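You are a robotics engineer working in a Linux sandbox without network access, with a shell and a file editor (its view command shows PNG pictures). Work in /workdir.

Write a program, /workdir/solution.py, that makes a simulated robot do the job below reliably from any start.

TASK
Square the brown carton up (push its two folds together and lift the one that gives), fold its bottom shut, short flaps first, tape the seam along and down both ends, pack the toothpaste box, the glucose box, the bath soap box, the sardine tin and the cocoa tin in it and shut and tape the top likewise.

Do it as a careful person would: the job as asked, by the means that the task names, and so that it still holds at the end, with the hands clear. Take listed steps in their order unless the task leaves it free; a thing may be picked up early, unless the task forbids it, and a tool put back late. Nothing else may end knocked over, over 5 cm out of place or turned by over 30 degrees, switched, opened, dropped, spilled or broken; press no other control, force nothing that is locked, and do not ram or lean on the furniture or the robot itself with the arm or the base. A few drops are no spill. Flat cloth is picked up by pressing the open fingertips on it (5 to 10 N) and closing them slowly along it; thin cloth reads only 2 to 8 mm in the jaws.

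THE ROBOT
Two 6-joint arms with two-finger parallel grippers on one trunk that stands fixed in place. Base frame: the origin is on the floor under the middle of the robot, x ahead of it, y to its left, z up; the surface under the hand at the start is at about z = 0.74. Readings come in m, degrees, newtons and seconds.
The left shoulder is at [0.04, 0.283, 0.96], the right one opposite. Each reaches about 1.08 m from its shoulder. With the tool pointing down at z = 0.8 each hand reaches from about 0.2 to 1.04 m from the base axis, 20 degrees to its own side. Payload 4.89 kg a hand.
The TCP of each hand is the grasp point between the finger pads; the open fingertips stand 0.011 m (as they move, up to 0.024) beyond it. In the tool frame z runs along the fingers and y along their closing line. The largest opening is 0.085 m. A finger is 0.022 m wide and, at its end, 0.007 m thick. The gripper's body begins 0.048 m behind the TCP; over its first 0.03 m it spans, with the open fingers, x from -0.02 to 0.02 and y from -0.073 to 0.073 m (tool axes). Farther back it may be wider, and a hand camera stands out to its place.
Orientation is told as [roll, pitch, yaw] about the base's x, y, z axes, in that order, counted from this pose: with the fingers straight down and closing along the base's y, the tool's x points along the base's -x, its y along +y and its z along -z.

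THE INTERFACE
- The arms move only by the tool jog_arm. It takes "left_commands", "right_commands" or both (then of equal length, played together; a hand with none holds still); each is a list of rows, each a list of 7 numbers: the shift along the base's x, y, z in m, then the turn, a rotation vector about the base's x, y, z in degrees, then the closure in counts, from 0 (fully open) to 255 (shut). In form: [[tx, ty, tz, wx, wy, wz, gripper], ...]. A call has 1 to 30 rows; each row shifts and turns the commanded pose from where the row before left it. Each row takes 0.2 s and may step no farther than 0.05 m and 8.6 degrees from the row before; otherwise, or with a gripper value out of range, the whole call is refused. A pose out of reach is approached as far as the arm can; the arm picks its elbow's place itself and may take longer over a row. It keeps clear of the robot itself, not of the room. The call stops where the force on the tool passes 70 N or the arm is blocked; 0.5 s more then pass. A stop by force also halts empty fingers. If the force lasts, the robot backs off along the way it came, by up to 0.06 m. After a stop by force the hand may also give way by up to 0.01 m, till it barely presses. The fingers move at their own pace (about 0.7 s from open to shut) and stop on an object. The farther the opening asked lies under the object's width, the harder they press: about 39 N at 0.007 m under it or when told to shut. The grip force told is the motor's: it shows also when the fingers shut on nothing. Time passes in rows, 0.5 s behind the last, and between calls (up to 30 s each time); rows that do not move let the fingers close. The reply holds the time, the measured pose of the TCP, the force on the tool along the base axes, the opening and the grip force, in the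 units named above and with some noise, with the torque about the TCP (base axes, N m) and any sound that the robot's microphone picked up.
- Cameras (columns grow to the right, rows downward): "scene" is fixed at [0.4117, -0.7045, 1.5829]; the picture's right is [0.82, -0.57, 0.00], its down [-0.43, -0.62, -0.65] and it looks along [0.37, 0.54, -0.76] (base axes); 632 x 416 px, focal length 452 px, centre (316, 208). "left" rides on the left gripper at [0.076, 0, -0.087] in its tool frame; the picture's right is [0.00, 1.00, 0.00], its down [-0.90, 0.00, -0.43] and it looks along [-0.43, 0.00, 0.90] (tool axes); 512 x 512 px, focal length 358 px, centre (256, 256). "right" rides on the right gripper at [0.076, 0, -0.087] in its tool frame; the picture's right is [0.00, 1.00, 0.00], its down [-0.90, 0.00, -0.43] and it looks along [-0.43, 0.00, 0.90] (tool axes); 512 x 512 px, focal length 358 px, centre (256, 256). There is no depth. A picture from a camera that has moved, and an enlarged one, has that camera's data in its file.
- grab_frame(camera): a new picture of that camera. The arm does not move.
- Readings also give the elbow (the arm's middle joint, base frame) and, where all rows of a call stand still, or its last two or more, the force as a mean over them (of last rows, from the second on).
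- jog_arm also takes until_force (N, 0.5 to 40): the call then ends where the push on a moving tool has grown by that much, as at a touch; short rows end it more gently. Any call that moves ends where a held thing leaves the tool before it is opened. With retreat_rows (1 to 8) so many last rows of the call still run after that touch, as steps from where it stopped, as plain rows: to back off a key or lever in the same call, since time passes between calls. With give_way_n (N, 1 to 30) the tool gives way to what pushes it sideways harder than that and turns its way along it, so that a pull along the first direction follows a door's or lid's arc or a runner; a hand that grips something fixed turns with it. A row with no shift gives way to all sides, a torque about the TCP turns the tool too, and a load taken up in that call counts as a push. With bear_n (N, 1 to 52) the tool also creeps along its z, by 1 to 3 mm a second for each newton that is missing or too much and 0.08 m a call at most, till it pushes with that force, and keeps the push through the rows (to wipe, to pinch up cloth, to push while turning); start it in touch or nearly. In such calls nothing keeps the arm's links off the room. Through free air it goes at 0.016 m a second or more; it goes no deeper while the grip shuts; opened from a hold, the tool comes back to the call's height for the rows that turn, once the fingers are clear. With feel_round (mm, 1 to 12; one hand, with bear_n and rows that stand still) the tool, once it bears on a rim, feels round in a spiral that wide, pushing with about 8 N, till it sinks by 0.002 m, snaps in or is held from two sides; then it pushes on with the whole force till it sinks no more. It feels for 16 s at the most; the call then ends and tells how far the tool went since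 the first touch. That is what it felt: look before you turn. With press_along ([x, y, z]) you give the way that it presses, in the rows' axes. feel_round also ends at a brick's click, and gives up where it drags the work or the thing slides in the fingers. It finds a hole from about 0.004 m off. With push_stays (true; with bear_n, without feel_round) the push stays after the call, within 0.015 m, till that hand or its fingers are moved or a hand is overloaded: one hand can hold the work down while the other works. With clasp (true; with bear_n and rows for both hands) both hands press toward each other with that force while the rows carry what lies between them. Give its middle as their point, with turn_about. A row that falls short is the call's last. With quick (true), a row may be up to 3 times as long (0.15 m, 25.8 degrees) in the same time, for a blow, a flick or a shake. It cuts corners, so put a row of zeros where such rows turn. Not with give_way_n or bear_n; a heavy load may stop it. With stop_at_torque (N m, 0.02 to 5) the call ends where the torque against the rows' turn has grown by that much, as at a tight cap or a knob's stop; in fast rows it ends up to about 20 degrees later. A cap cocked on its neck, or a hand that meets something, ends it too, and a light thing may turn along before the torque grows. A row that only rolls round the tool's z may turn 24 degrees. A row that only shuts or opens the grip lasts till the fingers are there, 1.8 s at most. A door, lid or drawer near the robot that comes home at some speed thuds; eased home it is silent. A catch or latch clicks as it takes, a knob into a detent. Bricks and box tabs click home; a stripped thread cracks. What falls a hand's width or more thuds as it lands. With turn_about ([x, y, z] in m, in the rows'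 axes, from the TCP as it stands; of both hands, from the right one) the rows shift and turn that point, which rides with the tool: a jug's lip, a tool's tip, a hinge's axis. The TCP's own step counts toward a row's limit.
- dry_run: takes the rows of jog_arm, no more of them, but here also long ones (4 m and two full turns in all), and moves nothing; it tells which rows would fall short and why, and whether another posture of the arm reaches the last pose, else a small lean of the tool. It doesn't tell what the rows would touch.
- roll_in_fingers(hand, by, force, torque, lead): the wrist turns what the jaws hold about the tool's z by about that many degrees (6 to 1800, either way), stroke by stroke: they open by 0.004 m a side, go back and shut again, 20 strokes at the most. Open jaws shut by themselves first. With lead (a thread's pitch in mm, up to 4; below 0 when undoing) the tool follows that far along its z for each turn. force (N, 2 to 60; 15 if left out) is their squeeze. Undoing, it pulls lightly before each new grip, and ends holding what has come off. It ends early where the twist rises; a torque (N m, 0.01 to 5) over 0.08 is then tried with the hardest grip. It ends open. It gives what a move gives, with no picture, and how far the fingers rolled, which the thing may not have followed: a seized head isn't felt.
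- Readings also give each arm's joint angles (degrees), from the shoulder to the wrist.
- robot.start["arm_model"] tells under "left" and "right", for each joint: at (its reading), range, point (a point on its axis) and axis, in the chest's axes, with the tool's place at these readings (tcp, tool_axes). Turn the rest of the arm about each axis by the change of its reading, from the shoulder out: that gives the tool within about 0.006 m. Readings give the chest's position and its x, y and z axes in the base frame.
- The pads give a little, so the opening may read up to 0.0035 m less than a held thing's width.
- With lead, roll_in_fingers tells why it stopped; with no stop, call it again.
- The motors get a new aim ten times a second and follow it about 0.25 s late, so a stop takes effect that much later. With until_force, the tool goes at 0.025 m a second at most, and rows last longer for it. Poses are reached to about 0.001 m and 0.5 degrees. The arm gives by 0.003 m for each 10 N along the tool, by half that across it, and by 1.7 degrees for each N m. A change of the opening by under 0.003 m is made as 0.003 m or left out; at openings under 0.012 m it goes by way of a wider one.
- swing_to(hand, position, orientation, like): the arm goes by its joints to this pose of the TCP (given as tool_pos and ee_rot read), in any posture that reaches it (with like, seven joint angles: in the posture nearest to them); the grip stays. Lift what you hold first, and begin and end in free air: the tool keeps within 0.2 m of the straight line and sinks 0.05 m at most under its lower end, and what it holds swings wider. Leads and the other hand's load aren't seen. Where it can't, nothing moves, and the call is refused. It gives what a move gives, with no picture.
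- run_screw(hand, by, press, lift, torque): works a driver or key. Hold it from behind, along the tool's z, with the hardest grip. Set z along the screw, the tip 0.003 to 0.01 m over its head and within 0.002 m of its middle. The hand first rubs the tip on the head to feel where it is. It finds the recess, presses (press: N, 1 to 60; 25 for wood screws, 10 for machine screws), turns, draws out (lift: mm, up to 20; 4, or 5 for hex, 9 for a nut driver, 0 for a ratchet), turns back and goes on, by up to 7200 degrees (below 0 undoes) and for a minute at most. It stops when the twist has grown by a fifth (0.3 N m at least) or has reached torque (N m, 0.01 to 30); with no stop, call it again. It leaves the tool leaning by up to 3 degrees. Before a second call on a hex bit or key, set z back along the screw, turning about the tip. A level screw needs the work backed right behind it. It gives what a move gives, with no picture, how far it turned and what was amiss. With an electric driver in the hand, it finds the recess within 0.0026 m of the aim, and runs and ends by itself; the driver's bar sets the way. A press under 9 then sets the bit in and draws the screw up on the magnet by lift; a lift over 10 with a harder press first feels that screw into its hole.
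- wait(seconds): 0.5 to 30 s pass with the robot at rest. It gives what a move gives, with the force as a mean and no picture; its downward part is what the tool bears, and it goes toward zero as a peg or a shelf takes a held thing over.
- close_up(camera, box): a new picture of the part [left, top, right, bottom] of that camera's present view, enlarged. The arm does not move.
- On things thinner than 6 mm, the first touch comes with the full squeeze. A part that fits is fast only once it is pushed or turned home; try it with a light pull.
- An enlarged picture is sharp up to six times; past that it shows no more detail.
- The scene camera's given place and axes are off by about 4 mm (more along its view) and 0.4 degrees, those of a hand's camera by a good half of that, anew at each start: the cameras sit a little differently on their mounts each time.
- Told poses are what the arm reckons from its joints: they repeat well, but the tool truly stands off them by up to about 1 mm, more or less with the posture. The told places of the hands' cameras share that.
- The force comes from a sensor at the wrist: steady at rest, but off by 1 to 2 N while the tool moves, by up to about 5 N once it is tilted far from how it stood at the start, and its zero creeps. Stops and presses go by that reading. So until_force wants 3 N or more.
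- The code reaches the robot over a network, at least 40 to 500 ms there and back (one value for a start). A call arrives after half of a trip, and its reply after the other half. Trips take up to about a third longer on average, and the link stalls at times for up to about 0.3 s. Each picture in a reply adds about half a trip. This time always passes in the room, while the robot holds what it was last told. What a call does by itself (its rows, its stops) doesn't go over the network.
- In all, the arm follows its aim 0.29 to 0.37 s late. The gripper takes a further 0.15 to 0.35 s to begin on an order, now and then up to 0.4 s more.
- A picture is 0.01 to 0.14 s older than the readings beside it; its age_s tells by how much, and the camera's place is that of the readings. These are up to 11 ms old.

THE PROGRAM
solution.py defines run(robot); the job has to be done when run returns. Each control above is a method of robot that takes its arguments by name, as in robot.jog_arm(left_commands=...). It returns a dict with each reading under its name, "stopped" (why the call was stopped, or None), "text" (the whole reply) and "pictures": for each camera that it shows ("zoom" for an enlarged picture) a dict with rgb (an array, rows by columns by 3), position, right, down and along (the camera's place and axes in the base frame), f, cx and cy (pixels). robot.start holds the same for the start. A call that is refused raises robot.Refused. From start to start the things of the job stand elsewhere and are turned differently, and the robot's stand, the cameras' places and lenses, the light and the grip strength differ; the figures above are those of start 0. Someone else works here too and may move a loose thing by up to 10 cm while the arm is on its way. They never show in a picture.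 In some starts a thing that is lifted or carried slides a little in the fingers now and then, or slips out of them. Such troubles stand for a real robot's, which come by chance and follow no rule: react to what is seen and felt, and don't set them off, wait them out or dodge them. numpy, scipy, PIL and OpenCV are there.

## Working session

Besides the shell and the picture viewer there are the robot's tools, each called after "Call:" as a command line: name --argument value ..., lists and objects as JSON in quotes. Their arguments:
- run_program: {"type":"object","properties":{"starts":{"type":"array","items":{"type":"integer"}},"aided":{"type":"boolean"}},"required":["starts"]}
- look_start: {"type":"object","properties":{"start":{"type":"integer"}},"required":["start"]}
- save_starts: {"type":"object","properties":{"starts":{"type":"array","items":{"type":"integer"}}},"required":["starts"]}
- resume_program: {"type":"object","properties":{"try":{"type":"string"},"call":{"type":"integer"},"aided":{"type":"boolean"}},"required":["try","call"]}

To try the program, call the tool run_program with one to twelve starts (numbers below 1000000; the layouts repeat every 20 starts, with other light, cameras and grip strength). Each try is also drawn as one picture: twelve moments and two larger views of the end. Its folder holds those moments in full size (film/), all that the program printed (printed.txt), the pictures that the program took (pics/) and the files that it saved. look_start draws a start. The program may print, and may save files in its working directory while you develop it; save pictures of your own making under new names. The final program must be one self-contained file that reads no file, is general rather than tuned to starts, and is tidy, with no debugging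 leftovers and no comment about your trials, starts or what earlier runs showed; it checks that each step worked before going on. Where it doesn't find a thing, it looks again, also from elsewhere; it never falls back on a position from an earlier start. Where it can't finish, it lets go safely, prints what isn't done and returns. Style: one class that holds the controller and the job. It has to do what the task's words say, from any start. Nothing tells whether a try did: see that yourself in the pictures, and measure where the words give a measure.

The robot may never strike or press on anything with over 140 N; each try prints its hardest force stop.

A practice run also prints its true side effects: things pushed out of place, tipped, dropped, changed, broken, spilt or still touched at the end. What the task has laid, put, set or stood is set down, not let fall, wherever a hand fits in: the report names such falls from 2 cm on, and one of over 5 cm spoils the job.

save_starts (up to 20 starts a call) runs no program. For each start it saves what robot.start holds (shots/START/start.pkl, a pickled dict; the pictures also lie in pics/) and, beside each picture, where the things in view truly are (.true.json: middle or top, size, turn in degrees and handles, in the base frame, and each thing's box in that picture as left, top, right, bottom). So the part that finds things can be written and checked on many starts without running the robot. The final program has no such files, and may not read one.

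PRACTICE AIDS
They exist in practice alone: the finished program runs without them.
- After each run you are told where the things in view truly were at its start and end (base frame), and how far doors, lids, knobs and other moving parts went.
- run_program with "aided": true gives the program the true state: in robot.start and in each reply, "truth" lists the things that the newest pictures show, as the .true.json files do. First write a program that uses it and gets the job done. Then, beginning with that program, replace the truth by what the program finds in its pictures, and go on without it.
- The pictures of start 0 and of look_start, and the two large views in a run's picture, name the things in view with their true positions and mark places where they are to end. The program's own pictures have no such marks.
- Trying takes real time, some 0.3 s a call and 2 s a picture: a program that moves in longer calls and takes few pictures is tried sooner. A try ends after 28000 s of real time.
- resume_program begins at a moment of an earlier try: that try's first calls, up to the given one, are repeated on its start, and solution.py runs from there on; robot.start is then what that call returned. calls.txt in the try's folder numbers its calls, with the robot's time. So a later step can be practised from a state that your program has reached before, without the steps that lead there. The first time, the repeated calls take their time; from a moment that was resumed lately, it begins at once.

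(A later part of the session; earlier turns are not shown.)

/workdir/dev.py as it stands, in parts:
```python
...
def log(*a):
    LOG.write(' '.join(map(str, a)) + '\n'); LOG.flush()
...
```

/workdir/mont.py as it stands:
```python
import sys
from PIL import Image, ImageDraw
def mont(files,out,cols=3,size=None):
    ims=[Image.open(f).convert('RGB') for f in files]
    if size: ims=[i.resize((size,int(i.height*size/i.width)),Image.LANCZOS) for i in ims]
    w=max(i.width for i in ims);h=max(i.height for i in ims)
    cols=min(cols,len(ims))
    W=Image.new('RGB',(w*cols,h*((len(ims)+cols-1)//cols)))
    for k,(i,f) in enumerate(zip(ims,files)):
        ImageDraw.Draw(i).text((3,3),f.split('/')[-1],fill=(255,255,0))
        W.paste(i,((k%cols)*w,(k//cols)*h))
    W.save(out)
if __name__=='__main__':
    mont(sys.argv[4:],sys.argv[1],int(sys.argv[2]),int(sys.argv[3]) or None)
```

Call:
run_program --starts '[0,14,7,2]' --aided true

```text
start 0: the program ran to its end; ended at 85 s after 51 calls; force stops 1, the hardest at 88 N; side effects: none; picture: runs/021_start0/film.png
truly, at the start (base frame, m): brown carton middle [0.796, -0.198, 0.742], turned -94.0 degrees; toothpaste box middle [0.631, 0.265, 0.757], turned -163.0 degrees; brown carton inside top [0.751, -0.195, 0.828], turned -94.0 degrees; glucose box middle [0.604, 0.146, 0.76], turned 138.0 degrees; bath soap box middle [0.756, 0.022, 0.756], turned 104.0 degrees; sardine tin middle [0.952, 0.068, 0.753], turned 103.0 degrees; cocoa tin middle [0.582, -0.067, 0.762], turned -87.0 degrees; brown carton front bottom flap middle [0.702, -0.192, 0.742], turned to 0.0 degrees (shut 90.0, open 0.0); brown carton left bottom flap middle [0.708, -0.157, 0.749], turned to 0.0 degrees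 (shut 90.0, open 0.0); brown carton back bottom flap middle [0.69, -0.361, 0.752], turned to 0.0 degrees (shut 90.0, open 0.0); brown carton right bottom flap middle [0.691, -0.396, 0.745], turned to -0.0 degrees (shut 90.0, open 0.0); brown carton left wall middle [0.798, -0.163, 0.749], turned to 2.0 degrees (shut 90.0, open 0.0); brown carton back wall middle [0.784, -0.368, 0.752], turned to 178.0 degrees (shut 90.0, open 0.0)
truly, at the end (base frame, m): brown carton middle [0.758, -0.187, 0.742], turned -90.0 degrees; toothpaste box middle [0.631, 0.265, 0.757], turned -163.0 degrees; brown carton inside top [0.713, -0.187, 0.828], turned -90.0 degrees; glucose box middle [0.604, 0.146, 0.76], turned 138.0 degrees; bath soap box middle [0.79, 0.058, 0.756], turned 104.0 degrees; sardine tin middle [0.952, 0.068, 0.753], turned 103.0 degrees; cocoa tin middle [0.73, 0.162, 0.762], turned -87.0 degrees; brown carton left wall middle [0.758, -0.149, 0.763], turned to 12.0 degrees (shut 90.0, open 0.0); brown carton left top flap middle [0.848, -0.149, 0.763], turned to 0.0 degrees (shut 90.0, open 0.0); brown carton left bottom flap middle [0.668, -0.15, 0.763], turned to 0.0 degrees (shut 90.0, open 0.0); brown carton back wall middle [0.759, -0.353, 0.781], turned to 168.0 degrees (shut 90.0, open 0.0); brown carton right wall middle [0.759, -0.39, 0.76], turned to 12.0 degrees (shut 90.0, open 0.0); brown carton front top flap middle [0.852, -0.186, 0.742], turned to 0.2 degrees (shut 90.0, open 0.0); brown carton front bottom flap middle [0.664, -0.187, 0.742], turned to 0.6 degrees (shut 90.0, open 0.0); brown carton right top flap middle [0.849, -0.39, 0.759], turned to -0.0 degrees (shut 90.0, open 0.0); brown carton right bottom flap middle [0.669, -0.391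, 0.759], turned to -0.1 degrees (shut 90.0, open 0.0)
truly, parts that move: brown carton front bottom flap turns from 90 (shut) to 0 (open) degrees: 0 at the start, 0 to 0.6 on the way, 0.6 at the end; brown carton left bottom flap turns from 90 (shut) to 0 (open) degrees: 0 at the start, 0 to 0 on the way, 0 at the end; brown carton back bottom flap turns from 90 (shut) to 0 (open) degrees: 0 at the start, 0 to 0 on the way, 0 at the end; brown carton right bottom flap turns from 90 (shut) to 0 (open) degrees: -0 at the start, -0.1 to -0 on the way, -0.1 at the end; brown carton left wall turns from 90 (shut) to 0 (open) degrees: 2 at the start, 2 to 16.4 on the way, 12 at the end; brown carton back wall turns from 90 (shut) to 0 (open) degrees: 178 at the start, 163.6 to 178 on the way, 168 at the end; brown carton left top flap turns from 90 (shut) to 0 (open) degrees: 0 at the start, 0 to 0 on the way, 0 at the end; brown carton front top flap turns from 90 (shut) to 0 (open) degrees: 0 at the start, 0 to 0.2 on the way, 0.2 at the end
^^^^^^^^^^^^^^^^
  File "solution.py", line 389, in move
    raise RuntimeError(reply["stopped"] or "a pose is out of reach")
RuntimeError: stopped in row 6 (left hand): the force on the tool passed its limit at 88 N (the readings are from after the stop); the commanded pose is now the measured one

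start 14: the program ran to its end; ended at 106 s after 59 calls; force stops 0; side effects: school box back bottom is still touched; school box front bottom is still touched; picture: runs/021_start14/film.png
truly, at the start (base frame, m): brown carton middle [0.584, -0.165, 0.742], turned -103.0 degrees; toothpaste box middle [0.846, 0.114, 0.757], turned -51.0 degrees; brown carton inside top [0.54, -0.155, 0.828], turned -103.0 degrees; glucose box middle [0.664, 0.054, 0.76], turned -87.0 degrees; bath soap box middle [0.566, 0.109, 0.756], turned 87.0 degrees; sardine tin middle [0.654, 0.213, 0.753], turned -69.0 degrees; cocoa tin middle [0.446, 0.071, 0.762], turned 60.0 degrees; brown carton back wall middle [0.547, -0.33, 0.752], turned to 178.0 degrees (shut 90.0, open 0.0); brown carton back bottom flap middle [0.455, -0.31, 0.752], turned to 0.0 degrees (shut 90.0, open 0.0); brown carton back top flap middle [0.638, -0.351, 0.752], turned to 0.0 degrees (shut 90.0, open 0.0); brown carton front bottom flap middle [0.492, -0.144, 0.742], turned to 0.0 degrees (shut 90.0, open 0.0); brown carton left wall middle [0.591, -0.13, 0.749], turned to 2.0 degrees (shut 90.0, open 0.0); brown carton front top flap middle [0.675, -0.185, 0.742], turned to 0.0 degrees (shut 90.0, open 0.0); brown carton left bottom flap middle [0.504, -0.111, 0.749], turned to 0.0 degrees (shut 90.0, open 0.0); brown carton left top flap middle [0.679, -0.15, 0.749], turned to 0.0 degrees (shut 90.0, open 0.0)
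truly, at the end (base frame, m): brown carton middle [0.474, -0.264, 0.876], turned -69.0 degrees; toothpaste box middle [0.846, 0.114, 0.757], turned -51.0 degrees; brown carton inside top [0.556, -0.234, 0.921], turned -69.0 degrees; glucose box middle [0.664, 0.054, 0.76], turned -87.0 degrees; sardine tin middle [0.654, 0.213, 0.753], turned -69.0 degrees; cocoa tin middle [0.446, 0.071, 0.762], turned 60.0 degrees; brown carton left bottom flap middle [0.528, -0.16, 0.924], turned to 89.4 degrees (shut 90.0, open 0.0); brown carton left wall middle [0.513, -0.12, 0.876], turned to 89.6 degrees (shut 90.0, open 0.0); brown carton back bottom flap middle [0.597, -0.219, 0.933], turned to 82.0 degrees (shut 90.0, open 0.0); brown carton front bottom flap middle [0.515, -0.249, 0.932], turned to 83.1 degrees (shut 90.0, open 0.0); brown carton right bottom flap middle [0.584, -0.308, 0.924], turned to 89.3 degrees (shut 90.0, open 0.0); brown carton back wall middle [0.637, -0.204, 0.876], turned to 90.4 degrees (shut 90.0, open 0.0); brown carton left top flap middle [0.513, -0.12, 0.786], turned to -0.0 degrees (shut 90.0, open 0.0); brown carton right wall middle [0.599, -0.348, 0.876], turned to 89.6 degrees (shut 90.0, open 0.0); brown carton back top flap middle [0.637, -0.204, 0.783], turned to -0.2 degrees (shut 90.0, open 0.0); brown carton front top flap middle [0.476, -0.263, 0.783], turned to 2.2 degrees (shut 90.0, open 0.0)
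truly, parts that move: brown carton back wall turns from 90 (shut) to 0 (open) degrees: 178 at the start, 45 to 178 on the way, 90.4 at the end; brown carton back bottom flap turns from 90 (shut) to 0 (open) degrees: 0 at the start, -0.3 to 82 on the way, 82 at the end; brown carton back top flap turns from 90 (shut) to 0 (open) degrees: 0 at the start, -0.2 to 0.9 on the way, -0.2 at the end; brown carton front bottom flap turns from 90 (shut) to 0 (open) degrees: 0 at the start, 0 to 83.1 on the way, 83.1 at the end; brown carton left wall turns from 90 (shut) to 0 (open) degrees: 2 at the start, 2 to 135 on the way, 89.6 at the end; brown carton front top flap turns from 90 (shut) to 0 (open) degrees: 0 at the start, 0 to 2.2 on the way, 2.2 at the end; brown carton left bottom flap turns from 90 (shut) to 0 (open) degrees: 0 at the start, 0 to 93 on the way, 89.4 at the end; brown carton left top flap turns from 90 (shut) to 0 (open) degrees: 0 at the start, 0 to 0 on the way, -0 at the end
})
    ~~~~~~~~~^^^^^^^^^^^^^^^^^^^^^^^^^^^^^^^^^^^^^^^^^^^^^^^^^^^^^^^^^
  File "solution.py", line 389, in move
    raise RuntimeError(reply["stopped"] or "a pose is out of reach")
RuntimeError: stopped in row 3 (left hand): the held thing left the tool; the commanded pose is now the measured one

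start 7: the program ran to its end; ended at 48 s after 28 calls; force stops 1, the hardest at 97 N; side effects: none; picture: runs/021_start7/film.png
truly, at the start (base frame, m): brown carton middle [0.61, -0.265, 0.742], turned -90.0 degrees; toothpaste box middle [0.79, 0.049, 0.757], turned -100.0 degrees; brown carton inside top [0.565, -0.265, 0.828], turned -90.0 degrees; glucose box middle [0.561, -0.033, 0.76], turned 63.0 degrees; bath soap box middle [0.789, -0.092, 0.756], turned -105.0 degrees; sardine tin middle [0.673, 0.141, 0.753], turned 118.0 degrees; cocoa tin middle [0.467, 0.069, 0.762], turned 11.0 degrees; brown carton back bottom flap middle [0.516, -0.435, 0.752], turned to 0.0 degrees (shut 90.0, open 0.0); brown carton right bottom flap middle [0.52, -0.47, 0.745], turned to -0.0 degrees (shut 90.0, open 0.0); brown carton back wall middle [0.61, -0.435, 0.752], turned to 178.0 degrees (shut 90.0, open 0.0); brown carton front bottom flap middle [0.516, -0.265, 0.742], turned to 0.0 degrees (shut 90.0, open 0.0); brown carton left bottom flap middle [0.52, -0.23, 0.749], turned to 0.0 degrees (shut 90.0, open 0.0); brown carton back top flap middle [0.704, -0.435, 0.752], turned to 0.0 degrees (shut 90.0, open 0.0); brown carton left wall middle [0.61, -0.23, 0.749], turned to 2.0 degrees (shut 90.0, open 0.0); brown carton left top flap middle [0.7, -0.23, 0.749], turned to 0.0 degrees (shut 90.0, open 0.0); brown carton front top flap middle [0.704, -0.265, 0.742], turned to 0.0 degrees (shut 90.0, open 0.0)
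truly, at the end (base frame, m): brown carton middle [0.611, -0.284, 0.742], turned -89.0 degrees; brown carton inside top [0.566, -0.285, 0.828], turned -89.0 degrees; glucose box middle [0.564, 0.038, 0.76], turned 63.0 degrees; cocoa tin middle [0.467, 0.069, 0.762], turned 11.0 degrees; brown carton left wall middle [0.611, -0.249, 0.75], turned to 2.8 degrees (shut 90.0, open 0.0); brown carton left top flap middle [0.701, -0.248, 0.75], turned to -0.0 degrees (shut 90.0, open 0.0); brown carton left bottom flap middle [0.521, -0.25, 0.75], turned to -0.0 degrees (shut 90.0, open 0.0); brown carton right wall middle [0.613, -0.489, 0.746], turned to 2.8 degrees (shut 90.0, open 0.0); brown carton front top flap middle [0.705, -0.283, 0.742], turned to 0.0 degrees (shut 90.0, open 0.0); brown carton back wall middle [0.613, -0.454, 0.754], turned to 177.2 degrees (shut 90.0, open 0.0); brown carton front bottom flap middle [0.517, -0.285, 0.742], turned to 0.2 degrees (shut 90.0, open 0.0); brown carton right bottom flap middle [0.523, -0.49, 0.746], turned to -0.1 degrees (shut 90.0, open 0.0); brown carton right top flap middle [0.703, -0.488, 0.746], turned to -0.1 degrees (shut 90.0, open 0.0); brown carton back bottom flap middle [0.519, -0.455, 0.754], turned to -0.0 degrees (shut 90.0, open 0.0); brown carton back top flap middle [0.707, -0.453, 0.754], turned to -0.0 degrees (shut 90.0, open 0.0); red tape gun middle [0.624, -0.701, 0.769], turned 10.0 degrees
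truly, parts that move: brown carton back bottom flap turns from 90 (shut) to 0 (open) degrees: 0 at the start, 0 to 0 on the way, -0 at the end; brown carton right bottom flap turns from 90 (shut) to 0 (open) degrees: -0 at the start, -0.1 to -0 on the way, -0.1 at the end; brown carton back wall turns from 90 (shut) to 0 (open) degrees: 178 at the start, 173.8 to 178 on the way, 177.2 at the end; brown carton front bottom flap turns from 90 (shut) to 0 (open) degrees: 0 at the start, 0 to 0.2 on the way, 0.2 at the end; brown carton left bottom flap turns from 90 (shut) to 0 (open) degrees: 0 at the start, 0 to 0 on the way, -0 at the end; brown carton back top flap turns from 90 (shut) to 0 (open) degrees: 0 at the start, 0 to 0 on the way, -0 at the end; brown carton left wall turns from 90 (shut) to 0 (open) degrees: 2 at the start, 2 to 6.2 on the way, 2.8 at the end; brown carton left top flap turns from 90 (shut) to 0 (open) degrees: 0 at the start, 0 to 0 on the way, -0 at the end
^^^^^^^^^^^^^^^^
  File "solution.py", line 389, in move
    raise RuntimeError(reply["stopped"] or "a pose is out of reach")
RuntimeError: stopped in row 6 (left hand): the force on the tool passed its limit at 97 N (the readings are from after the stop); the commanded pose is now the measured one

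start 2: the program ran to its end; ended at 218 s after 123 calls; force stops 0; side effects: school gun is still touched; picture: runs/021_start2/film.png
truly, at the start (base frame, m): brown carton middle [0.532, -0.261, 0.742], turned -97.0 degrees; toothpaste box middle [0.693, 0.116, 0.757], turned -11.0 degrees; brown carton inside top [0.488, -0.255, 0.828], turned -97.0 degrees; glucose box middle [0.687, -0.085, 0.76], turned -41.0 degrees; bath soap box middle [0.502, -0.07, 0.756], turned -82.0 degrees; sardine tin middle [0.466, 0.06, 0.753], turned -57.0 degrees; cocoa tin middle [0.585, -0.065, 0.762], turned -73.0 degrees; brown carton back wall middle [0.512, -0.429, 0.752], turned to 178.0 degrees (shut 90.0, open 0.0); brown carton back top flap middle [0.605, -0.441, 0.752], turned to 0.0 degrees (shut 90.0, open 0.0); brown carton back bottom flap middle [0.419, -0.418, 0.752], turned to 0.0 degrees (shut 90.0, open 0.0); brown carton front top flap middle [0.625, -0.272, 0.742], turned to 0.0 degrees (shut 90.0, open 0.0); brown carton front bottom flap middle [0.439, -0.249, 0.742], turned to 0.0 degrees (shut 90.0, open 0.0); brown carton left wall middle [0.536, -0.226, 0.749], turned to 2.0 degrees (shut 90.0, open 0.0); brown carton left top flap middle [0.626, -0.237, 0.749], turned to 0.0 degrees (shut 90.0, open 0.0); brown carton left bottom flap middle [0.447, -0.215, 0.749], turned to 0.0 degrees (shut 90.0, open 0.0); red tape gun middle [0.611, -0.732, 0.769], turned 11.0 degrees
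truly, at the end (base frame, m): brown carton middle [0.475, -0.265, 0.876], turned -69.0 degrees; toothpaste box middle [0.693, 0.116, 0.757], turned -11.0 degrees; brown carton inside top [0.556, -0.234, 0.921], turned -69.0 degrees; glucose box middle [0.72, -0.04, 0.76], turned -41.0 degrees; bath soap box middle [0.54, 0.14, 0.756], turned -82.0 degrees; sardine tin middle [0.466, 0.06, 0.753], turned -57.0 degrees; cocoa tin middle [0.581, 0.019, 0.762], turned -72.0 degrees; red tape gun middle [0.558, -0.233, 1.09], turned -68.0 degrees; brown carton left wall middle [0.512, -0.12, 0.876], turned to 90.0 degrees (shut 90.0, open 0.0); brown carton left bottom flap middle [0.528, -0.16, 0.923], turned to 90.0 degrees (shut 90.0, open 0.0); brown carton back bottom flap middle [0.597, -0.217, 0.927], turned to 90.3 degrees (shut 90.0, open 0.0); brown carton front bottom flap middle [0.516, -0.249, 0.927], turned to 90.3 degrees (shut 90.0, open 0.0); brown carton left top flap middle [0.512, -0.12, 0.787], turned to -0.0 degrees (shut 90.0, open 0.0); brown carton back wall middle [0.637, -0.202, 0.876], turned to 90.0 degrees (shut 90.0, open 0.0); brown carton right bottom flap middle [0.585, -0.307, 0.923], turned to 90.0 degrees (shut 90.0, open 0.0); brown carton back top flap middle [0.638, -0.202, 0.783], turned to -0.6 degrees (shut 90.0, open 0.0)
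truly, parts that move: brown carton back wall turns from 90 (shut) to 0 (open) degrees: 178 at the start, 45 to 178 on the way, 90 at the end; brown carton back top flap turns from 90 (shut) to 0 (open) degrees: 0 at the start, -1.1 to 0.4 on the way, -0.6 at the end; brown carton back bottom flap turns from 90 (shut) to 0 (open) degrees: 0 at the start, 0 to 90.3 on the way, 90.3 at the end; brown carton front top flap turns from 90 (shut) to 0 (open) degrees: 0 at the start, 0 to 2.5 on the way, 2.5 at the end; brown carton front bottom flap turns from 90 (shut) to 0 (open) degrees: 0 at the start, 0 to 90.3 on the way, 90.3 at the end; brown carton left wall turns from 90 (shut) to 0 (open) degrees: 2 at the start, 2 to 135 on the way, 90 at the end; brown carton left top flap turns from 90 (shut) to 0 (open) degrees: 0 at the start, 0 to 0 on the way, -0 at the end; brown carton left bottom flap turns from 90 (shut) to 0 (open) degrees: 0 at the start, 0 to 94.3 on the way, 90 at the end
 line 395, in fly
    self.move(ways, **pace)
    ~~~~~~~~~^^^^^^^^^^^^^^
  File "solution.py", line 389, in move
    raise RuntimeError(reply["stopped"] or "a pose is out of reach")
RuntimeError: stopped in row 3 (left hand): the held thing left the tool; the commanded pose is now the measured one
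```

```bash
cd /workdir; cat > lg.sh <<'EOF'
#!/bin/bash
# lg.sh RUN START from to
awk -v a=${3:-0} -v b=${4:-9999} '{ if ($1 ~ /^[0-9]+$/ && $2 ~ /^\[/) n=$1; if (n>=a && n<=b && $0 !~ /^  (File|  [a-z~^]|  +[~^])|^Traceback/) print }' runs/$1_start$2/log.txt | grep -v "^    [a-z ~^]" | cut -c1-${W:-210}
EOF
chmod +x lg.sh; ./lg.sh 021 0; ./lg.sh 021 7 17
```

```text
1 [2] survey:439 L(449,110,1240) F(-0.7,-0.9,-0.7) w85 R(450,-450,1240) F(0.4,0.4,-0.2) w85  C(796,-198,742)y-4t0
4 [6] survey:439 L(680,110,1201) F(0.2,-0.9,-0.9) w85 R(679,-450,1201) F(0.4,0.2,-0.3) w85  C(796,-198,742)y-4t0
   survey 0.5100000000000002 0.39500000000000135 flat [ 0.7921 -0.2863 -4.296 ] tape?0.96 sard(4,-3,0)1.00 gluc(8,-1,-2)0.75 coco(3,-2,0)0.99 bath(4,-2,-0)0.99 toot(4,-1,1)1.00
7 [13] approach_good:871 L(760,19,880) F(0.4,-0.9,0.1) w82  C(796,-198,742)y-4t0 lw=2
   thing bath soap box [  0.7571   0.024  104.3904] (1,2,0) 1.00
9 [14] take_good:882 L(758,24,816) F(0.0,-0.6,0.7) w74  C(796,-198,742)y-4t0 lw=2
10 [17] take_good:883 L(757,25,771) F(-0.4,-0.7,-0.1) w74  C(796,-198,742)y-4t0 lw=2
11 [19] take_good:885 L(757,25,771) F(-0.6,-0.8,-0.4) w52  C(796,-198,742)y-4t0 lw=2
12 [20] take_good:888 L(757,24,831) F(-0.4,-0.3,-1.6) w52  C(796,-198,742)y-4t0 lw=2
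13 [22] move_good:912 L(790,60,786) F(-0.6,-1.1,-1.6) w52  C(796,-198,742)y-4t0 lw=2
14 [24] lower_good:892 L(790,60,771) F(-0.5,-0.6,0.4) w52 STOP row 1 (left hand): the force on the tool changed by as much as w  C(796,-198,742)y-4t0 lw=2
15 [25] lower_good:895 L(790,60,771) F(-0.4,-0.4,-0.2) w74  C(796,-198,742)y-4t0 lw=2
16 [27] move_good:921 L(790,60,881) F(-0.3,-0.7,-0.5) w74  C(796,-198,742)y-4t0 lw=2
17 [33] approach_good:871 L(586,-70,891) F(0.5,-0.6,1.0) w84  C(796,-198,742)y-4t0 lw=2
   thing cocoa tin [  0.5821  -0.0706 101.1096] (0,-4,0) 1.00
19 [35] take_good:882 L(582,-70,826) F(0.6,-0.4,0.3) w76  C(796,-198,742)y-4t0 lw=2
20 [37] take_good:883 L(582,-70,781) F(0.1,-0.2,-0.5) w76  C(796,-198,742)y-4t0 lw=2
21 [40] take_good:885 L(583,-70,781) F(0.1,-0.3,2.5) w53  C(796,-198,742)y-4t0 lw=2
22 [41] take_good:888 L(583,-70,841) F(-0.2,-0.4,-0.7) w53  C(796,-198,742)y-4t0 lw=2
23 [44] move_good:912 L(731,159,796) F(0.1,-0.9,-0.3) w53  C(796,-198,742)y-4t0 lw=2
24 [46] lower_good:892 L(731,160,782) F(0.8,-0.2,0.5) w53 STOP row 1 (left hand): the force on the tool changed by as much as w  C(796,-198,742)y-4t0 lw=2
25 [47] lower_good:895 L(731,160,782) F(0.7,-0.5,0.1) w77  C(796,-198,742)y-4t0 lw=2
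26 [48] move_good:921 L(721,194,885) F(0.5,-1.3,-0.5) w77  C(796,-198,742)y-4t0 lw=2
27 [53] find_flat:445 L(806,-116,940) F(0.4,-0.9,-0.5) w85 R(780,-456,938) F(0.2,0.1,-0.9) w85  C(796,-198,742)y-4t0 lw=2
   carton flat [ 0.7901 -0.2828 -4.    ] was [ 0.7921 -0.2863 -4.296 ]
30 [57] slide_flat:531 L(792,-149,816) F(0.8,-0.2,0.5) w0 R(773,-415,816) F(0.0,-0.2,-0.7) w0  C(796,-198,742)y-4t0 lw=2
31 [58] slide_flat:532 L(792,-149,783) F(0.9,-1.0,0.6) w0 R(773,-416,783) F(-0.3,-0.3,0.3) w0  C(796,-198,742)y-4t0 lw=2
32 [59] press:420 L(792,-149,781) F(0.5,-0.8,1.1) w0 R(773,-416,780) F(-0.1,-0.2,0.3) w0  C(796,-198,742)y-4t0 lw=2
33 [60] press:420 L(792,-149,779) F(0.1,-0.7,0.7) w0 R(773,-416,778) F(0.0,-0.1,0.5) w0  C(795,-198,743)y-4t0 lw=2
34 [61] press:420 L(792,-149,778) F(0.6,-1.2,3.1) w0 R(773,-416,779) F(-0.7,0.0,4.6) w0  C(795,-198,742)y-4t0 lw=2
35 [62] press:420 L(792,-149,777) F(0.2,-1.1,4.5) w0 R(773,-416,779) F(-0.9,0.2,6.3) w0  C(795,-198,742)y-4t0 lw=2
36 [63] press:420 L(792,-149,777) F(0.4,-1.1,4.5) w0 R(773,-416,779) F(-0.8,0.1,6.9) w0  C(795,-198,742)y-4t0 lw=2
37 [64] press:420 L(792,-149,777) F(-0.1,-0.8,6.4) w0 R(773,-416,779) F(-0.7,0.1,6.9) w0  C(795,-198,742)y-4t0 lw=2
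38 [65] slide_flat:536 L(744,-113,777) F(1.3,-1.7,5.6) w0 R(745,-381,779) F(1.1,-2.5,4.7) w0  C(757,-167,742)y0t0 lw=2
39 [66] slide_flat:537 L(744,-113,825) F(-0.2,-0.7,0.7) w0 R(744,-380,825) F(0.1,-0.7,-0.5) w0  C(757,-167,742)y0t0 lw=2
40 [70] find_flat:445 L(752,-76,940) F(0.4,-0.8,-0.1) w85 R(753,-417,940) F(1.0,0.1,-1.6) w85  C(757,-167,742)y0t0 lw=2
   carton flat [ 0.757 -0.252  0.   ] was [ 0.7521 -0.2463  0.    ]
43 [73] square_up:546 L(757,-28,815) F(0.0,-0.3,-0.4) w38 R(757,-476,815) F(0.5,0.4,0.1) w39  C(757,-167,742)y0t0 lw=2
44 [75] square_up:547 L(757,-28,764) F(-0.1,-0.6,0.3) w38 R(757,-476,764) F(-0.1,0.1,0.3) w39  C(757,-167,742)y0t0 lw=2
45 [77] square_up:549 R(757,-458,764) F(0.0,-0.9,-0.6) w39 STOP row 6 (right hand): the force on the tool changed by as much as   C(757,-157,742)y0t0 lw=2
46 [78] square_up:552 L(757,-24,764) F(-0.9,6.0,0.6) w38 R(757,-455,779) F(0.8,-7.2,-0.5) w39  C(758,-155,746)y0t2 lw=2
47 [79] square_up:554 L(758,-22,764) F(-1.0,12.7,0.6) w38 R(757,-452,780) F(0.6,-14.6,-0.2) w39  C(758,-152,746)y0t2 lw=2
48 [80] square_up:554 L(758,-19,764) F(-0.4,19.3,1.2) w38 R(758,-449,780) F(0.0,-21.4,0.4) w39  C(759,-149,746)y0t2 lw=2
49 [81] square_up:574 L(758,-21,764) F(-0.4,14.5,1.5) w38 R(757,-450,794) F(0.1,-13.4,-0.4) w39  C(758,-150,750)y0t4 lw=2
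50 [83] square_up:574 L(758,-31,764) F(-1.0,22.0,1.5) w38 R(758,-455,835) F(0.3,-19.6,2.4) w39  C(758,-160,762)y0t10 lw=2
51 [84] square_up:574 L(762,-45,764) F(-0.4,-2.3,-0.1) w38 R(760,-447,903) F(0.1,-0.8,-0.3) w39 STOP row 6 (left hand): the force on the tool passed its limit at 88   C(758,-187,742)y0t0 lw=16
RuntimeError: stopped in row 6 (left hand): the force on the tool passed its limit at 88 N (the readings are from after the stop); the commanded pose is now the measured one

17 [32] find_flat:445 L(609,-184,940) F(-0.5,0.4,-0.6) w85 R(607,-523,939) F(-0.7,-0.1,-0.6) w85  C(610,-265,742)y0t0 lw=2
   carton flat [ 0.61 -0.35  0.  ] was [ 0.6077 -0.3542 -0.528 ]
20 [35] square_up:546 L(610,-126,814) F(0.3,0.3,0.2) w38 R(610,-574,815) F(0.4,0.1,0.8) w38  C(610,-265,742)y0t0 lw=2
21 [38] square_up:547 L(610,-125,764) F(-0.2,0.1,0.4) w38 R(610,-574,765) F(0.8,0.4,0.9) w38  C(610,-265,742)y0t0 lw=2
22 [40] square_up:549 R(610,-555,765) F(0.3,0.3,0.5) w38 STOP row 6 (right hand): the force on the tool changed by as much as   C(610,-254,742)y0t0 lw=2
23 [41] square_up:552 L(610,-121,765) F(-0.2,8.5,0.6) w38 R(610,-552,779) F(0.6,-8.0,-0.1) w38  C(610,-251,746)y0t2 lw=2
24 [42] square_up:554 L(611,-118,765) F(-0.4,15.7,2.2) w38 R(610,-549,780) F(0.0,-17.1,0.2) w38  C(611,-249,746)y0t2 lw=2
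25 [44] square_up:554 L(611,-117,765) F(-0.3,22.0,3.1) w38 R(610,-547,781) F(0.3,-23.9,0.9) w38  C(611,-246,746)y0t2 lw=2
26 [45] square_up:574 L(611,-117,765) F(0.3,18.8,2.3) w38 R(610,-547,795) F(0.6,-16.5,0.5) w38  C(611,-247,751)y0t4 lw=2
27 [46] square_up:574 L(612,-128,765) F(-0.7,24.7,3.3) w38 R(610,-552,836) F(0.9,-20.6,3.1) w38  C(611,-256,762)y0t10 lw=2
28 [48] square_up:574 L(615,-142,763) F(-0.3,0.1,-0.1) w38 R(613,-546,899) F(1.0,0.1,-0.5) w38 STOP row 6 (left hand): the force on the tool passed its limit at 97   C(611,-284,742)y0t0 lw=6
RuntimeError: stopped in row 6 (left hand): the force on the tool passed its limit at 97 N (the readings are from after the stop); the commanded pose is now the measured one
```

```bash
cd /workdir; ./lg.sh 021 14 8 32;  ./lg.sh 021 2 39 
```

```text
10 [15] square_up:546 L(616,-30,814) F(0.3,-0.4,1.5) w38 R(514,-467,814) F(0.0,0.0,0.5) w38  C(584,-165,742)y-13t0 lw=2
11 [18] square_up:547 L(616,-29,764) F(0.1,-0.6,0.4) w38 R(515,-466,764) F(0.0,-0.1,0.6) w38  C(584,-165,742)y-13t0 lw=2
12 [20] square_up:549 R(518,-449,765) F(-0.2,-0.9,0.5) w38 STOP row 6 (right hand): the force on the tool changed by as much as   C(587,-155,742)y-13t0 lw=2
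13 [21] square_up:552 L(617,-25,764) F(3.0,8.1,0.1) w38 R(520,-446,780) F(-1.8,-8.9,-0.7) w38  C(589,-152,746)y-13t2 lw=2
14 [22] square_up:554 L(618,-22,764) F(4.3,16.9,0.9) w38 R(520,-443,780) F(-4.3,-18.0,0.2) w38  C(590,-150,746)y-13t2 lw=2
15 [22] square_up:554 L(619,-20,764) F(5.4,22.2,2.5) w38 R(521,-440,780) F(-5.7,-24.1,0.6) w38  C(590,-148,746)y-13t2 lw=2
16 [24] square_up:574 L(618,-23,764) F(3.9,15.3,1.2) w38 R(520,-440,795) F(-3.4,-14.3,0.7) w38  C(589,-151,742)y-13t0 lw=12
17 [25] square_up:574 L(614,-36,764) F(3.5,10.7,0.9) w38 R(521,-442,835) F(-2.3,-10.2,2.4) w38  C(586,-164,742)y-13t0 lw=26
18 [28] square_up:574 L(600,-98,767) F(1.5,1.3,-0.2) w38 R(552,-303,914) F(-0.8,-0.6,1.1) w38  C(562,-270,752)y-13t5 lw=124
19 [30] square_up:576 L(627,17,886) F(0.7,-2.1,0.5) w38  C(562,-266,742)y-13t0 lw=119
20 [31] square_up:577 R(558,-277,900) F(-0.3,2.1,0.1) w38  C(563,-261,742)y-13t0 lw=127
21 [32] square_up:580 R(560,-269,896) F(-0.5,2.4,0.9) w38  C(564,-259,742)y-13t0 lw=130
22 [32] square_up:580 R(561,-262,891) F(-0.6,2.3,0.9) w38  C(564,-258,742)y-13t0 lw=132
23 [33] square_up:580 R(562,-255,886) F(-0.8,1.8,1.0) w38  C(564,-256,742)y-13t0 lw=135
24 [34] square_up:580 R(565,-249,885) F(-2.3,-5.1,18.1) w38  C(566,-251,742)y-13t0 lw=135
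26 [40] square_up:584 R(534,-383,917) F(-0.4,0.4,0.1) w38  C(566,-251,742)y-13t0
27 [41] square_up:585 R(521,-432,947) F(-0.1,0.9,0.0) w38  C(566,-251,742)y-13t0
28 [43] find_carton:450 L(614,-34,1027) F(0.8,-0.8,0.5) w85 R(516,-463,1027) F(0.4,-0.9,0.0) w85  C(566,-251,742)y-13t0
   carton lying [  0.5659  -0.2514 -13.    ] was [  0.5649  -0.2478 -13.    ]
31 [46] tip_over:604 L(601,-89,831) F(-0.4,-0.8,0.6) w85 R(526,-411,832) F(-0.5,-2.2,-0.8) w85  C(566,-251,742)y-13t0
32 [47] tip_over:606 L(595,-108,832) F(0.1,-0.4,0.6) w85 R(530,-395,832) F(-0.4,-2.7,-1.2) w85  C(566,-251,742)y-13t0
40 [72] square_up:546 L(549,-123,815) F(0.1,0.3,0.5) w39 R(495,-568,813) F(-0.6,0.2,-0.1) w38  C(532,-261,742)y-7t0 lw=2
41 [75] square_up:547 L(549,-123,764) F(-0.4,0.2,0.7) w39 R(494,-568,765) F(-0.7,-0.1,0.9) w38  C(532,-261,742)y-7t0 lw=2
42 [77] square_up:549 R(497,-551,765) F(0.0,-0.8,0.4) w38 STOP row 6 (right hand): the force on the tool changed by as much as   C(535,-252,742)y-7t0 lw=2
43 [78] square_up:552 L(550,-119,764) F(0.6,7.2,0.9) w39 R(498,-548,780) F(-2.1,-8.5,-0.8) w38  C(535,-249,746)y-7t2 lw=2
44 [79] square_up:554 L(551,-117,764) F(1.2,16.1,2.6) w39 R(498,-544,780) F(-2.1,-17.5,0.4) w38  C(536,-246,746)y-7t2 lw=2
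45 [80] square_up:554 L(551,-115,764) F(2.2,21.3,3.1) w39 R(499,-542,782) F(-3.4,-22.5,1.8) w38  C(537,-244,742)y-7t0 lw=8
46 [81] square_up:574 L(551,-117,764) F(1.1,15.6,2.5) w39 R(499,-542,795) F(-2.1,-14.7,0.3) w38  C(536,-247,742)y-7t0 lw=12
47 [82] square_up:574 L(549,-131,764) F(1.3,11.7,0.8) w39 R(498,-543,835) F(-1.0,-9.4,2.7) w38  C(534,-261,742)y-7t0 lw=27
48 [86] square_up:574 L(541,-195,767) F(1.3,2.7,-1.5) w39 R(516,-402,914) F(-0.3,-2.0,3.8) w38  C(521,-370,752)y-7t5 lw=125
49 [87] square_up:576 L(555,-76,886) F(0.9,-0.2,-0.6) w39  C(521,-368,742)y-7t0 lw=120
50 [88] square_up:577 R(519,-375,901) F(-1.4,-0.7,2.1) w38  C(521,-362,742)y-7t0 lw=128
51 [89] square_up:580 R(519,-367,896) F(-0.8,0.8,1.8) w38  C(521,-361,742)y-7t0 lw=131
52 [90] square_up:580 R(520,-360,892) F(-1.2,-0.2,2.0) w38  C(522,-359,742)y-7t0 lw=133
53 [91] square_up:580 R(522,-354,888) F(-2.0,-2.6,7.4) w39  C(522,-357,742)y-7t0 lw=135
54 [92] square_up:580 R(523,-348,887) F(-1.6,-9.3,22.3) w39  C(524,-351,742)y-7t0 lw=135
56 [98] square_up:584 R(505,-484,917) F(-1.0,-0.3,0.0) w38  C(524,-351,742)y-7t0 lw=92
57 [99] square_up:585 R(499,-533,947) F(-0.8,0.9,0.1) w38  C(524,-351,742)y-7t0
58 [101] find_carton:450 L(548,-126,1028) F(0.5,0.3,0.0) w85 R(495,-564,1027) F(0.0,0.8,-0.8) w85  C(524,-351,742)y-7t0
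   carton lying [ 0.5241 -0.3504 -7.    ] was [ 0.5216 -0.3454 -7.    ]
61 [104] tip_over:604 L(541,-187,831) F(1.1,-1.1,-1.0) w85 R(501,-514,832) F(1.4,-0.1,-0.7) w85  C(524,-351,742)y-7t0
62 [105] tip_over:606 L(540,-204,831) F(1.3,-0.9,-0.9) w85 R(503,-497,832) F(0.4,0.1,-0.2) w85  C(524,-351,742)y-7t0
63 [106] tip_over:608 L(539,-213,832) F(1.9,5.3,-1.1) w85 R(504,-488,832) F(0.5,-5.9,-0.4) w85  C(524,-350,742)y-7t0
64 [107] tip_over:608 L(540,-213,832) F(2.4,10.9,-0.5) w85 R(505,-487,832) F(-0.2,-10.6,-0.6) w86  C(524,-351,742)y-7t0
65 [113] tip_over:616 L(518,-100,886) F(-3.8,12.7,-0.2) w86 R(611,-361,886) F(3.1,-12.8,0.8) w86  C(479,-261,884)y20t90
66 [115] tip_over:619 L(517,-100,879) F(0.2,2.4,0.0) w85 R(611,-361,880) F(-1.1,-2.3,0.5) w85 STOP row 5 (left hand): the force on the tool changed by as much as w  C(479,-260,877)y20t90
67 [116] tip_over:620 L(514,-89,880) F(0.8,0.1,0.4) w85 R(615,-372,880) F(-1.7,-0.2,0.5) w85  C(479,-260,876)y20t90
68 [118] tip_over:621 L(495,-47,951) F(1.0,0.1,-0.1) w85 R(628,-412,950) F(-1.7,-0.4,-0.2) w85  C(479,-260,876)y20t90
69 [120] find_carton:450 L(485,-24,1124) F(0.4,-0.5,-0.7) w85 R(636,-436,1123) F(-0.7,-0.1,0.0) w85  C(479,-260,876)y20t90
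   carton bottom [ 0.5608 -0.2302 20.    ] was [ 0.56 -0.23 20.  ]
72 [122] fold_flaps:662 L(501,-67,981) F(1.0,-0.6,-0.1) w50 R(620,-393,982) F(-0.7,0.2,0.4) w50  C(479,-260,876)y20t90
73 [124] fold_flaps:663 L(530,-144,947) F(-0.3,2.7,5.5) w51 R(592,-316,945) F(0.1,-2.8,5.0) w50  C(480,-262,876)y20t90 lbf=93 rbf=94
74 [130] fold_flaps:664 R(537,-266,992) F(-1.2,0.2,0.5) w85  C(480,-263,876)y20t90 lbf=94 rbf=47
75 [131] fold_flaps:667 R(529,-242,939) F(0.2,-1.4,2.8) w85  C(480,-262,876)y20t90 lbf=94 rbf=89
76 [133] fold_flaps:670 L(603,-94,995) F(1.2,-0.8,-0.4) w40  C(481,-262,876)y20t90 lbf=88 rbf=88
77 [135] pinch_flap:655 L(603,-94,995) F(2.4,0.0,-0.5) w4  C(480,-262,876)y20t90 lbf=88 rbf=88
78 [138] fold_flaps:672 L(550,-113,966) F(3.0,0.2,2.4) w4  bbf=55 C(479,-263,876)y20t90 lbf=88 rbf=89
79 [140] fold_flaps:673 R(528,-242,968) F(-1.6,0.5,0.5) w85  bbf=55 C(479,-263,876)y20t90 lbf=88 rbf=87
80 [141] fold_flaps:674 L(565,-108,982) F(2.1,-2.1,2.4) w4  bbf=36 C(479,-263,877)y20t90 lbf=87 rbf=85
81 [147] fold_flaps:677 R(518,-367,996) F(-0.3,-0.1,0.7) w40  bbf=36 C(478,-263,877)y20t90 lbf=87 rbf=85
82 [148] pinch_flap:655 R(518,-367,996) F(-1.0,-1.0,0.8) w4  bbf=36 C(479,-263,877)y20t90 lbf=87 rbf=85
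83 [152] fold_flaps:679 R(577,-345,954) F(-0.4,-1.0,4.2) w4  bbf=36 C(479,-263,876)y20t90 fbf=67 lbf=88 rbf=89
84 [153] fold_flaps:682 L(567,-107,983) F(1.3,-1.4,-1.1) w30  bbf=28 C(479,-263,876)y20t90 fbf=67 lbf=88 rbf=89
85 [156] fold_flaps:683 L(567,-106,1009) F(0.9,-0.2,-0.1) w45  bbf=28 C(479,-263,876)y20t90 fbf=67 lbf=88 rbf=89
86 [159] fold_flaps:684 L(525,-122,982) F(1.1,0.2,9.3) w45  bbf=62 C(477,-264,876)y21t90 fbf=68 lbf=88 rbf=88
87 [160] fold_flaps:686 L(525,-122,982) F(1.6,-0.4,9.1) w45 R(575,-346,958) F(-0.9,0.1,0.8) w18  bbf=62 C(477,-265,876)y21t90 fbf=68 lbf=88 rbf=88
88 [164] fold_flaps:687 L(525,-122,982) F(2.3,-0.8,8.2) w45 R(597,-420,1038) F(-0.8,0.3,0.9) w85  bbf=62 C(477,-265,876)y21t90 fbf=68 lbf=88 rbf=88
89 [165] fold_flaps:688 L(521,-123,958) F(1.9,-1.3,9.1) w35  bbf=86 C(475,-266,876)y21t90 fbf=87 lbf=90 rbf=90
90 [166] fold_flaps:689 L(521,-123,953) F(1.6,-1.1,17.7) w36  bbf=90 C(475,-265,876)y21t90 fbf=90 lbf=90 rbf=90
91 [167] find_shut_carton:454 L(521,-123,953) F(1.9,-1.9,18.0) w36 R(623,-399,1036) F(-1.5,-0.3,-0.2) w85  bbf=90 C(475,-265,876)y21t90 fbf=90 lbf=90 rbf=90
   carton shut [ 0.5562 -0.2338 21.    ] was [ 0.5608 -0.2302 20.    ]
93 [174] take_gun:712 L(521,-123,953) F(1.8,-0.8,18.1) w36 R(582,-672,1026) F(-0.6,1.0,0.0) w60  bbf=90 C(475,-265,876)y21t90 fbf=90 ftf=2 lbf=90 rbf=90
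94 [177] take_gun:712 L(521,-123,953) F(1.7,-0.9,18.0) w36 R(569,-756,900) F(-0.8,-0.2,-0.7) w60  bbf=90 C(475,-265,876)y21t90 fbf=90 lbf=90 rbf=90
   thing tape gun [ 0.613  -0.7338 11.626 ] (2,-2,1) 0.99
96 [179] take_gun:718 L(521,-123,953) F(1.9,-0.8,17.6) w36 R(575,-757,838) F(0.4,-0.7,-0.3) w60  bbf=90 C(475,-265,876)y21t90 fbf=90 lbf=90 rbf=90
97 [180] take_gun:719 L(521,-123,953) F(1.7,-0.7,18.0) w36 R(574,-756,768) F(0.1,0.2,0.0) w60  bbf=90 C(475,-265,876)y21t90 fbf=90 lbf=90 rbf=90
98 [182] take_gun:720 L(521,-123,953) F(1.8,-1.3,17.8) w36 R(574,-756,769) F(0.5,1.0,2.0) w22 M0.25  bbf=90 C(475,-265,876)y21t90 fbf=90 lbf=90 rbf=90
99 [183] take_gun:723 L(521,-123,953) F(1.6,-0.4,17.9) w36 R(574,-756,798) F(-0.1,0.4,-4.5) w22 M0.23  bbf=90 C(475,-265,876)y21t90 fbf=90 lbf=90 rbf=90
101 [190] raise_gun:733 L(521,-123,953) F(1.6,-0.5,17.9) w36 R(671,-618,1070) F(1.3,0.8,-4.3) w22 M0.33  bbf=90 C(475,-265,876)y21t90 fbf=90 lbf=90 rbf=90
102 [193] raise_gun:733 L(521,-123,953) F(1.5,-0.9,18.1) w36 R(674,-538,956) F(1.6,0.2,-4.3) w22 M0.22  bbf=90 C(475,-265,876)y21t90 fbf=90 lbf=90 rbf=90
104 [194] tape_seam:776 L(521,-123,953) F(1.5,-0.8,17.7) w36 R(667,-520,956) F(1.1,0.8,-4.9) w22 M0.26  bbf=90 C(475,-265,876)y21t90 fbf=90 lbf=90 rbf=90
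105 [195] press:420 L(521,-123,953) F(1.6,-0.9,17.6) w36 R(666,-518,956) F(1.2,1.0,-5.1) w22 M0.26  bbf=90 C(475,-265,876)y21t90 fbf=90 lbf=90 rbf=90
106 [196] press:420 L(521,-123,953) F(1.6,-0.9,17.6) w36 R(666,-515,956) F(1.6,0.2,-3.8) w22 M0.21  bbf=90 C(475,-265,876)y21t90 fbf=90 lbf=90 rbf=90
107 [197] press:420 L(521,-123,953) F(1.5,-0.6,18.0) w36 R(665,-514,956) F(2.6,-2.1,-4.5) w22 M0.36  bbf=90 C(475,-265,876)y21t90 fbf=90 lbf=90 rbf=90
108 [198] press:420 L(521,-122,953) F(0.8,0.6,18.1) w36 R(664,-513,957) F(3.5,-4.1,-4.5) w22 M0.53  bbf=90 C(475,-265,877)y21t90 fbf=90 lbf=90 rbf=90
109 [198] press:420 L(521,-122,953) F(0.9,0.6,18.1) w36 R(664,-512,956) F(3.1,-4.5,-4.6) w22 M0.52  bbf=90 C(475,-265,877)y21t90 fbf=90 lbf=90 rbf=90
110 [199] press:420 L(520,-122,952) F(0.5,1.2,18.2) w36 R(664,-512,956) F(4.3,-5.6,-4.2) w22 M0.62  bbf=90 C(475,-265,877)y21t90 fbf=90 lbf=90 rbf=90
111 [200] roll:751 L(520,-122,952) F(0.4,1.8,17.9) w36 R(664,-511,970) F(3.0,-3.5,-5.4) w22 M0.69 ## heard: rip bbf=90 C(475,-265,877)y21t90 fbf=90 lbf=90 rbf=90
112 [202] roll:751 L(520,-122,952) F(0.2,2.2,17.9) w36 R(664,-511,984) F(3.9,-4.7,-5.5) w22 M0.66 ## heard: rip bbf=90 C(475,-265,877)y21t90 fbf=90 lbf=90 rbf=90
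113 [203] roll:751 L(520,-122,952) F(-0.1,2.8,18.0) w36 R(664,-511,998) F(3.4,-4.5,-5.1) w22 M0.70  bbf=90 C(475,-265,877)y21t90 fbf=90 lbf=90 rbf=90
114 [204] roll:751 L(521,-121,952) F(0.0,3.1,17.8) w36 R(664,-510,1012) F(3.1,-4.4,-4.8) w22 M0.70 ## heard: rip bbf=90 C(475,-264,877)y21t90 fbf=90 lbf=90 rbf=90
115 [208] tape_seam:782 L(521,-122,953) F(1.6,-0.6,17.7) w36 R(585,-304,1121) F(1.6,0.0,-5.2) w22 M0.28  bbf=90 C(475,-265,876)y21t90 fbf=90 lbf=90 rbf=90
116 [209] tape_seam:785 L(521,-122,953) F(1.6,-0.5,17.5) w36 R(582,-299,1121) F(1.5,0.9,-3.9) w22 M0.25  bbf=90 C(475,-265,876)y21t90 fbf=90 lbf=90 rbf=90
117 [210] press:420 L(521,-122,953) F(1.7,-0.7,17.4) w36 R(582,-298,1120) F(1.3,1.4,1.4) w22 M0.16 ## heard: rip bbf=90 C(475,-265,876)y21t90 fbf=90 lbf=90 rbf=90
118 [211] press:420 L(521,-123,953) F(1.9,-0.9,17.3) w36 R(582,-298,1120) F(1.4,1.6,4.6) w22 M0.13  bbf=90 C(475,-265,876)y21t90 fbf=90 lbf=90 rbf=90
119 [212] roll:751 L(521,-122,953) F(1.9,-0.8,17.3) w36 R(574,-279,1120) F(1.8,-0.4,1.7) w22 M0.32 ## heard: rip bbf=90 C(475,-265,876)y21t90 fbf=90 lbf=90 rbf=90
120 [214] roll:751 L(521,-122,953) F(1.9,-0.9,17.3) w36 R(565,-254,1119) F(0.9,-0.7,3.9) w22 M0.45 ## heard: rip bbf=90 C(475,-265,876)y21t90 fbf=90 lbf=90 rbf=90
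121 [215] roll:751 L(521,-122,953) F(1.7,-0.7,17.6) w36 R(555,-228,1119) F(2.5,-1.0,3.5) w22 M0.36 ## heard: rip bbf=90 C(475,-265,876)y21t90 fbf=90 lbf=90 rbf=90
122 [216] roll:751 L(521,-122,953) F(1.6,-0.8,17.5) w36 R(546,-202,1120) F(1.2,-0.4,1.7) w22 M0.42 ## heard: rip bbf=90 C(475,-265,876)y21t90 fbf=90 lbf=90 rbf=90
123 [218] corner_hold:762 L(531,-45,974) F(0.6,-0.5,-0.9) w0 STOP row 3 (left hand): the held thing left the tool; the commanded p  bbf=90 C(475,-265,876)y21t90 fbf=90 lbf=90 rbf=90
RuntimeError: stopped in row 3 (left hand): the held thing left the tool; the commanded pose is now the measured one
```

```bash
cd /workdir; ./lg.sh 021 14 54; ls runs/021_start2/pics runs/021_start2/film | tr '\n' ' '; python3 mont.py tmp/m.png 4 400 $(ls runs/021_start2/pics/*.png | grep -v /000 | tail -8)
```

```text
54 [94] fold_flaps:682 L(566,-109,983) F(-0.1,-0.1,0.6) w30 R(576,-346,954) F(3.0,3.6,3.4) w4  bbf=28 C(477,-263,876)y20t90 fbf=67 lbf=88 rbf=88
55 [97] fold_flaps:683 L(566,-107,1009) F(0.2,-0.8,0.9) w45 R(576,-346,954) F(3.2,4.6,3.1) w4  bbf=28 C(477,-263,876)y20t90 fbf=67 lbf=88 rbf=88
56 [99] fold_flaps:684 L(524,-122,982) F(1.5,2.9,11.2) w36  bbf=64 C(476,-264,877)y21t90 fbf=69 lbf=89 rbf=88
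57 [101] fold_flaps:686 L(523,-122,980) F(0.5,-2.2,8.9) w45 R(574,-346,957) F(2.9,3.4,0.6) w18  bbf=63 C(476,-263,877)y20t90 fbf=67 lbf=88 rbf=88
58 [104] fold_flaps:687 L(524,-122,979) F(-0.9,0.0,6.8) w44 R(596,-420,1038) F(1.1,-0.2,0.5) w85  bbf=64 C(476,-264,876)y21t90 fbf=69 lbf=89 rbf=88
59 [106] fold_flaps:688 L(519,-123,962) F(0.3,-0.7,7.6) w35 STOP row 3 (left hand): the held thing left the tool; the commanded p  bbf=82 C(474,-264,876)y21t90 fbf=83 lbf=89 rbf=89
RuntimeError: stopped in row 3 (left hand): the held thing left the tool; the commanded pose is now the measured one

runs/021_start2/film: 00_0s.png 01_18s.png 02_32s.png 03_51s.png 04_69s.png 05_81s.png 06_98s.png 07_113s.png 08_138s.png 09_165s.png 10_190s.png 11_218s.png  runs/021_start2/pics: 000_left.json 000_left.png 000_right.json 000_right.png 000_scene.json 000_scene.png 002_left.json 002_left.png 003_right.json 003_right.png 006_left.json 006_left.png 007_right.json 007_right.png 010_left.json 010_left.png 023_left.json 023_left.png 036_left.json 036_left.png 049_left.json 049_left.png 050_right.json 050_right.png 075_left.json 075_left.png 076_right.json 076_right.png 089_left.json 089_left.png 090_right.json 090_right.png 116_right.json 116_right.png 120_right.json 120_right.png 125_right.json 125_right.png 129_right.json 129_right.png 
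```

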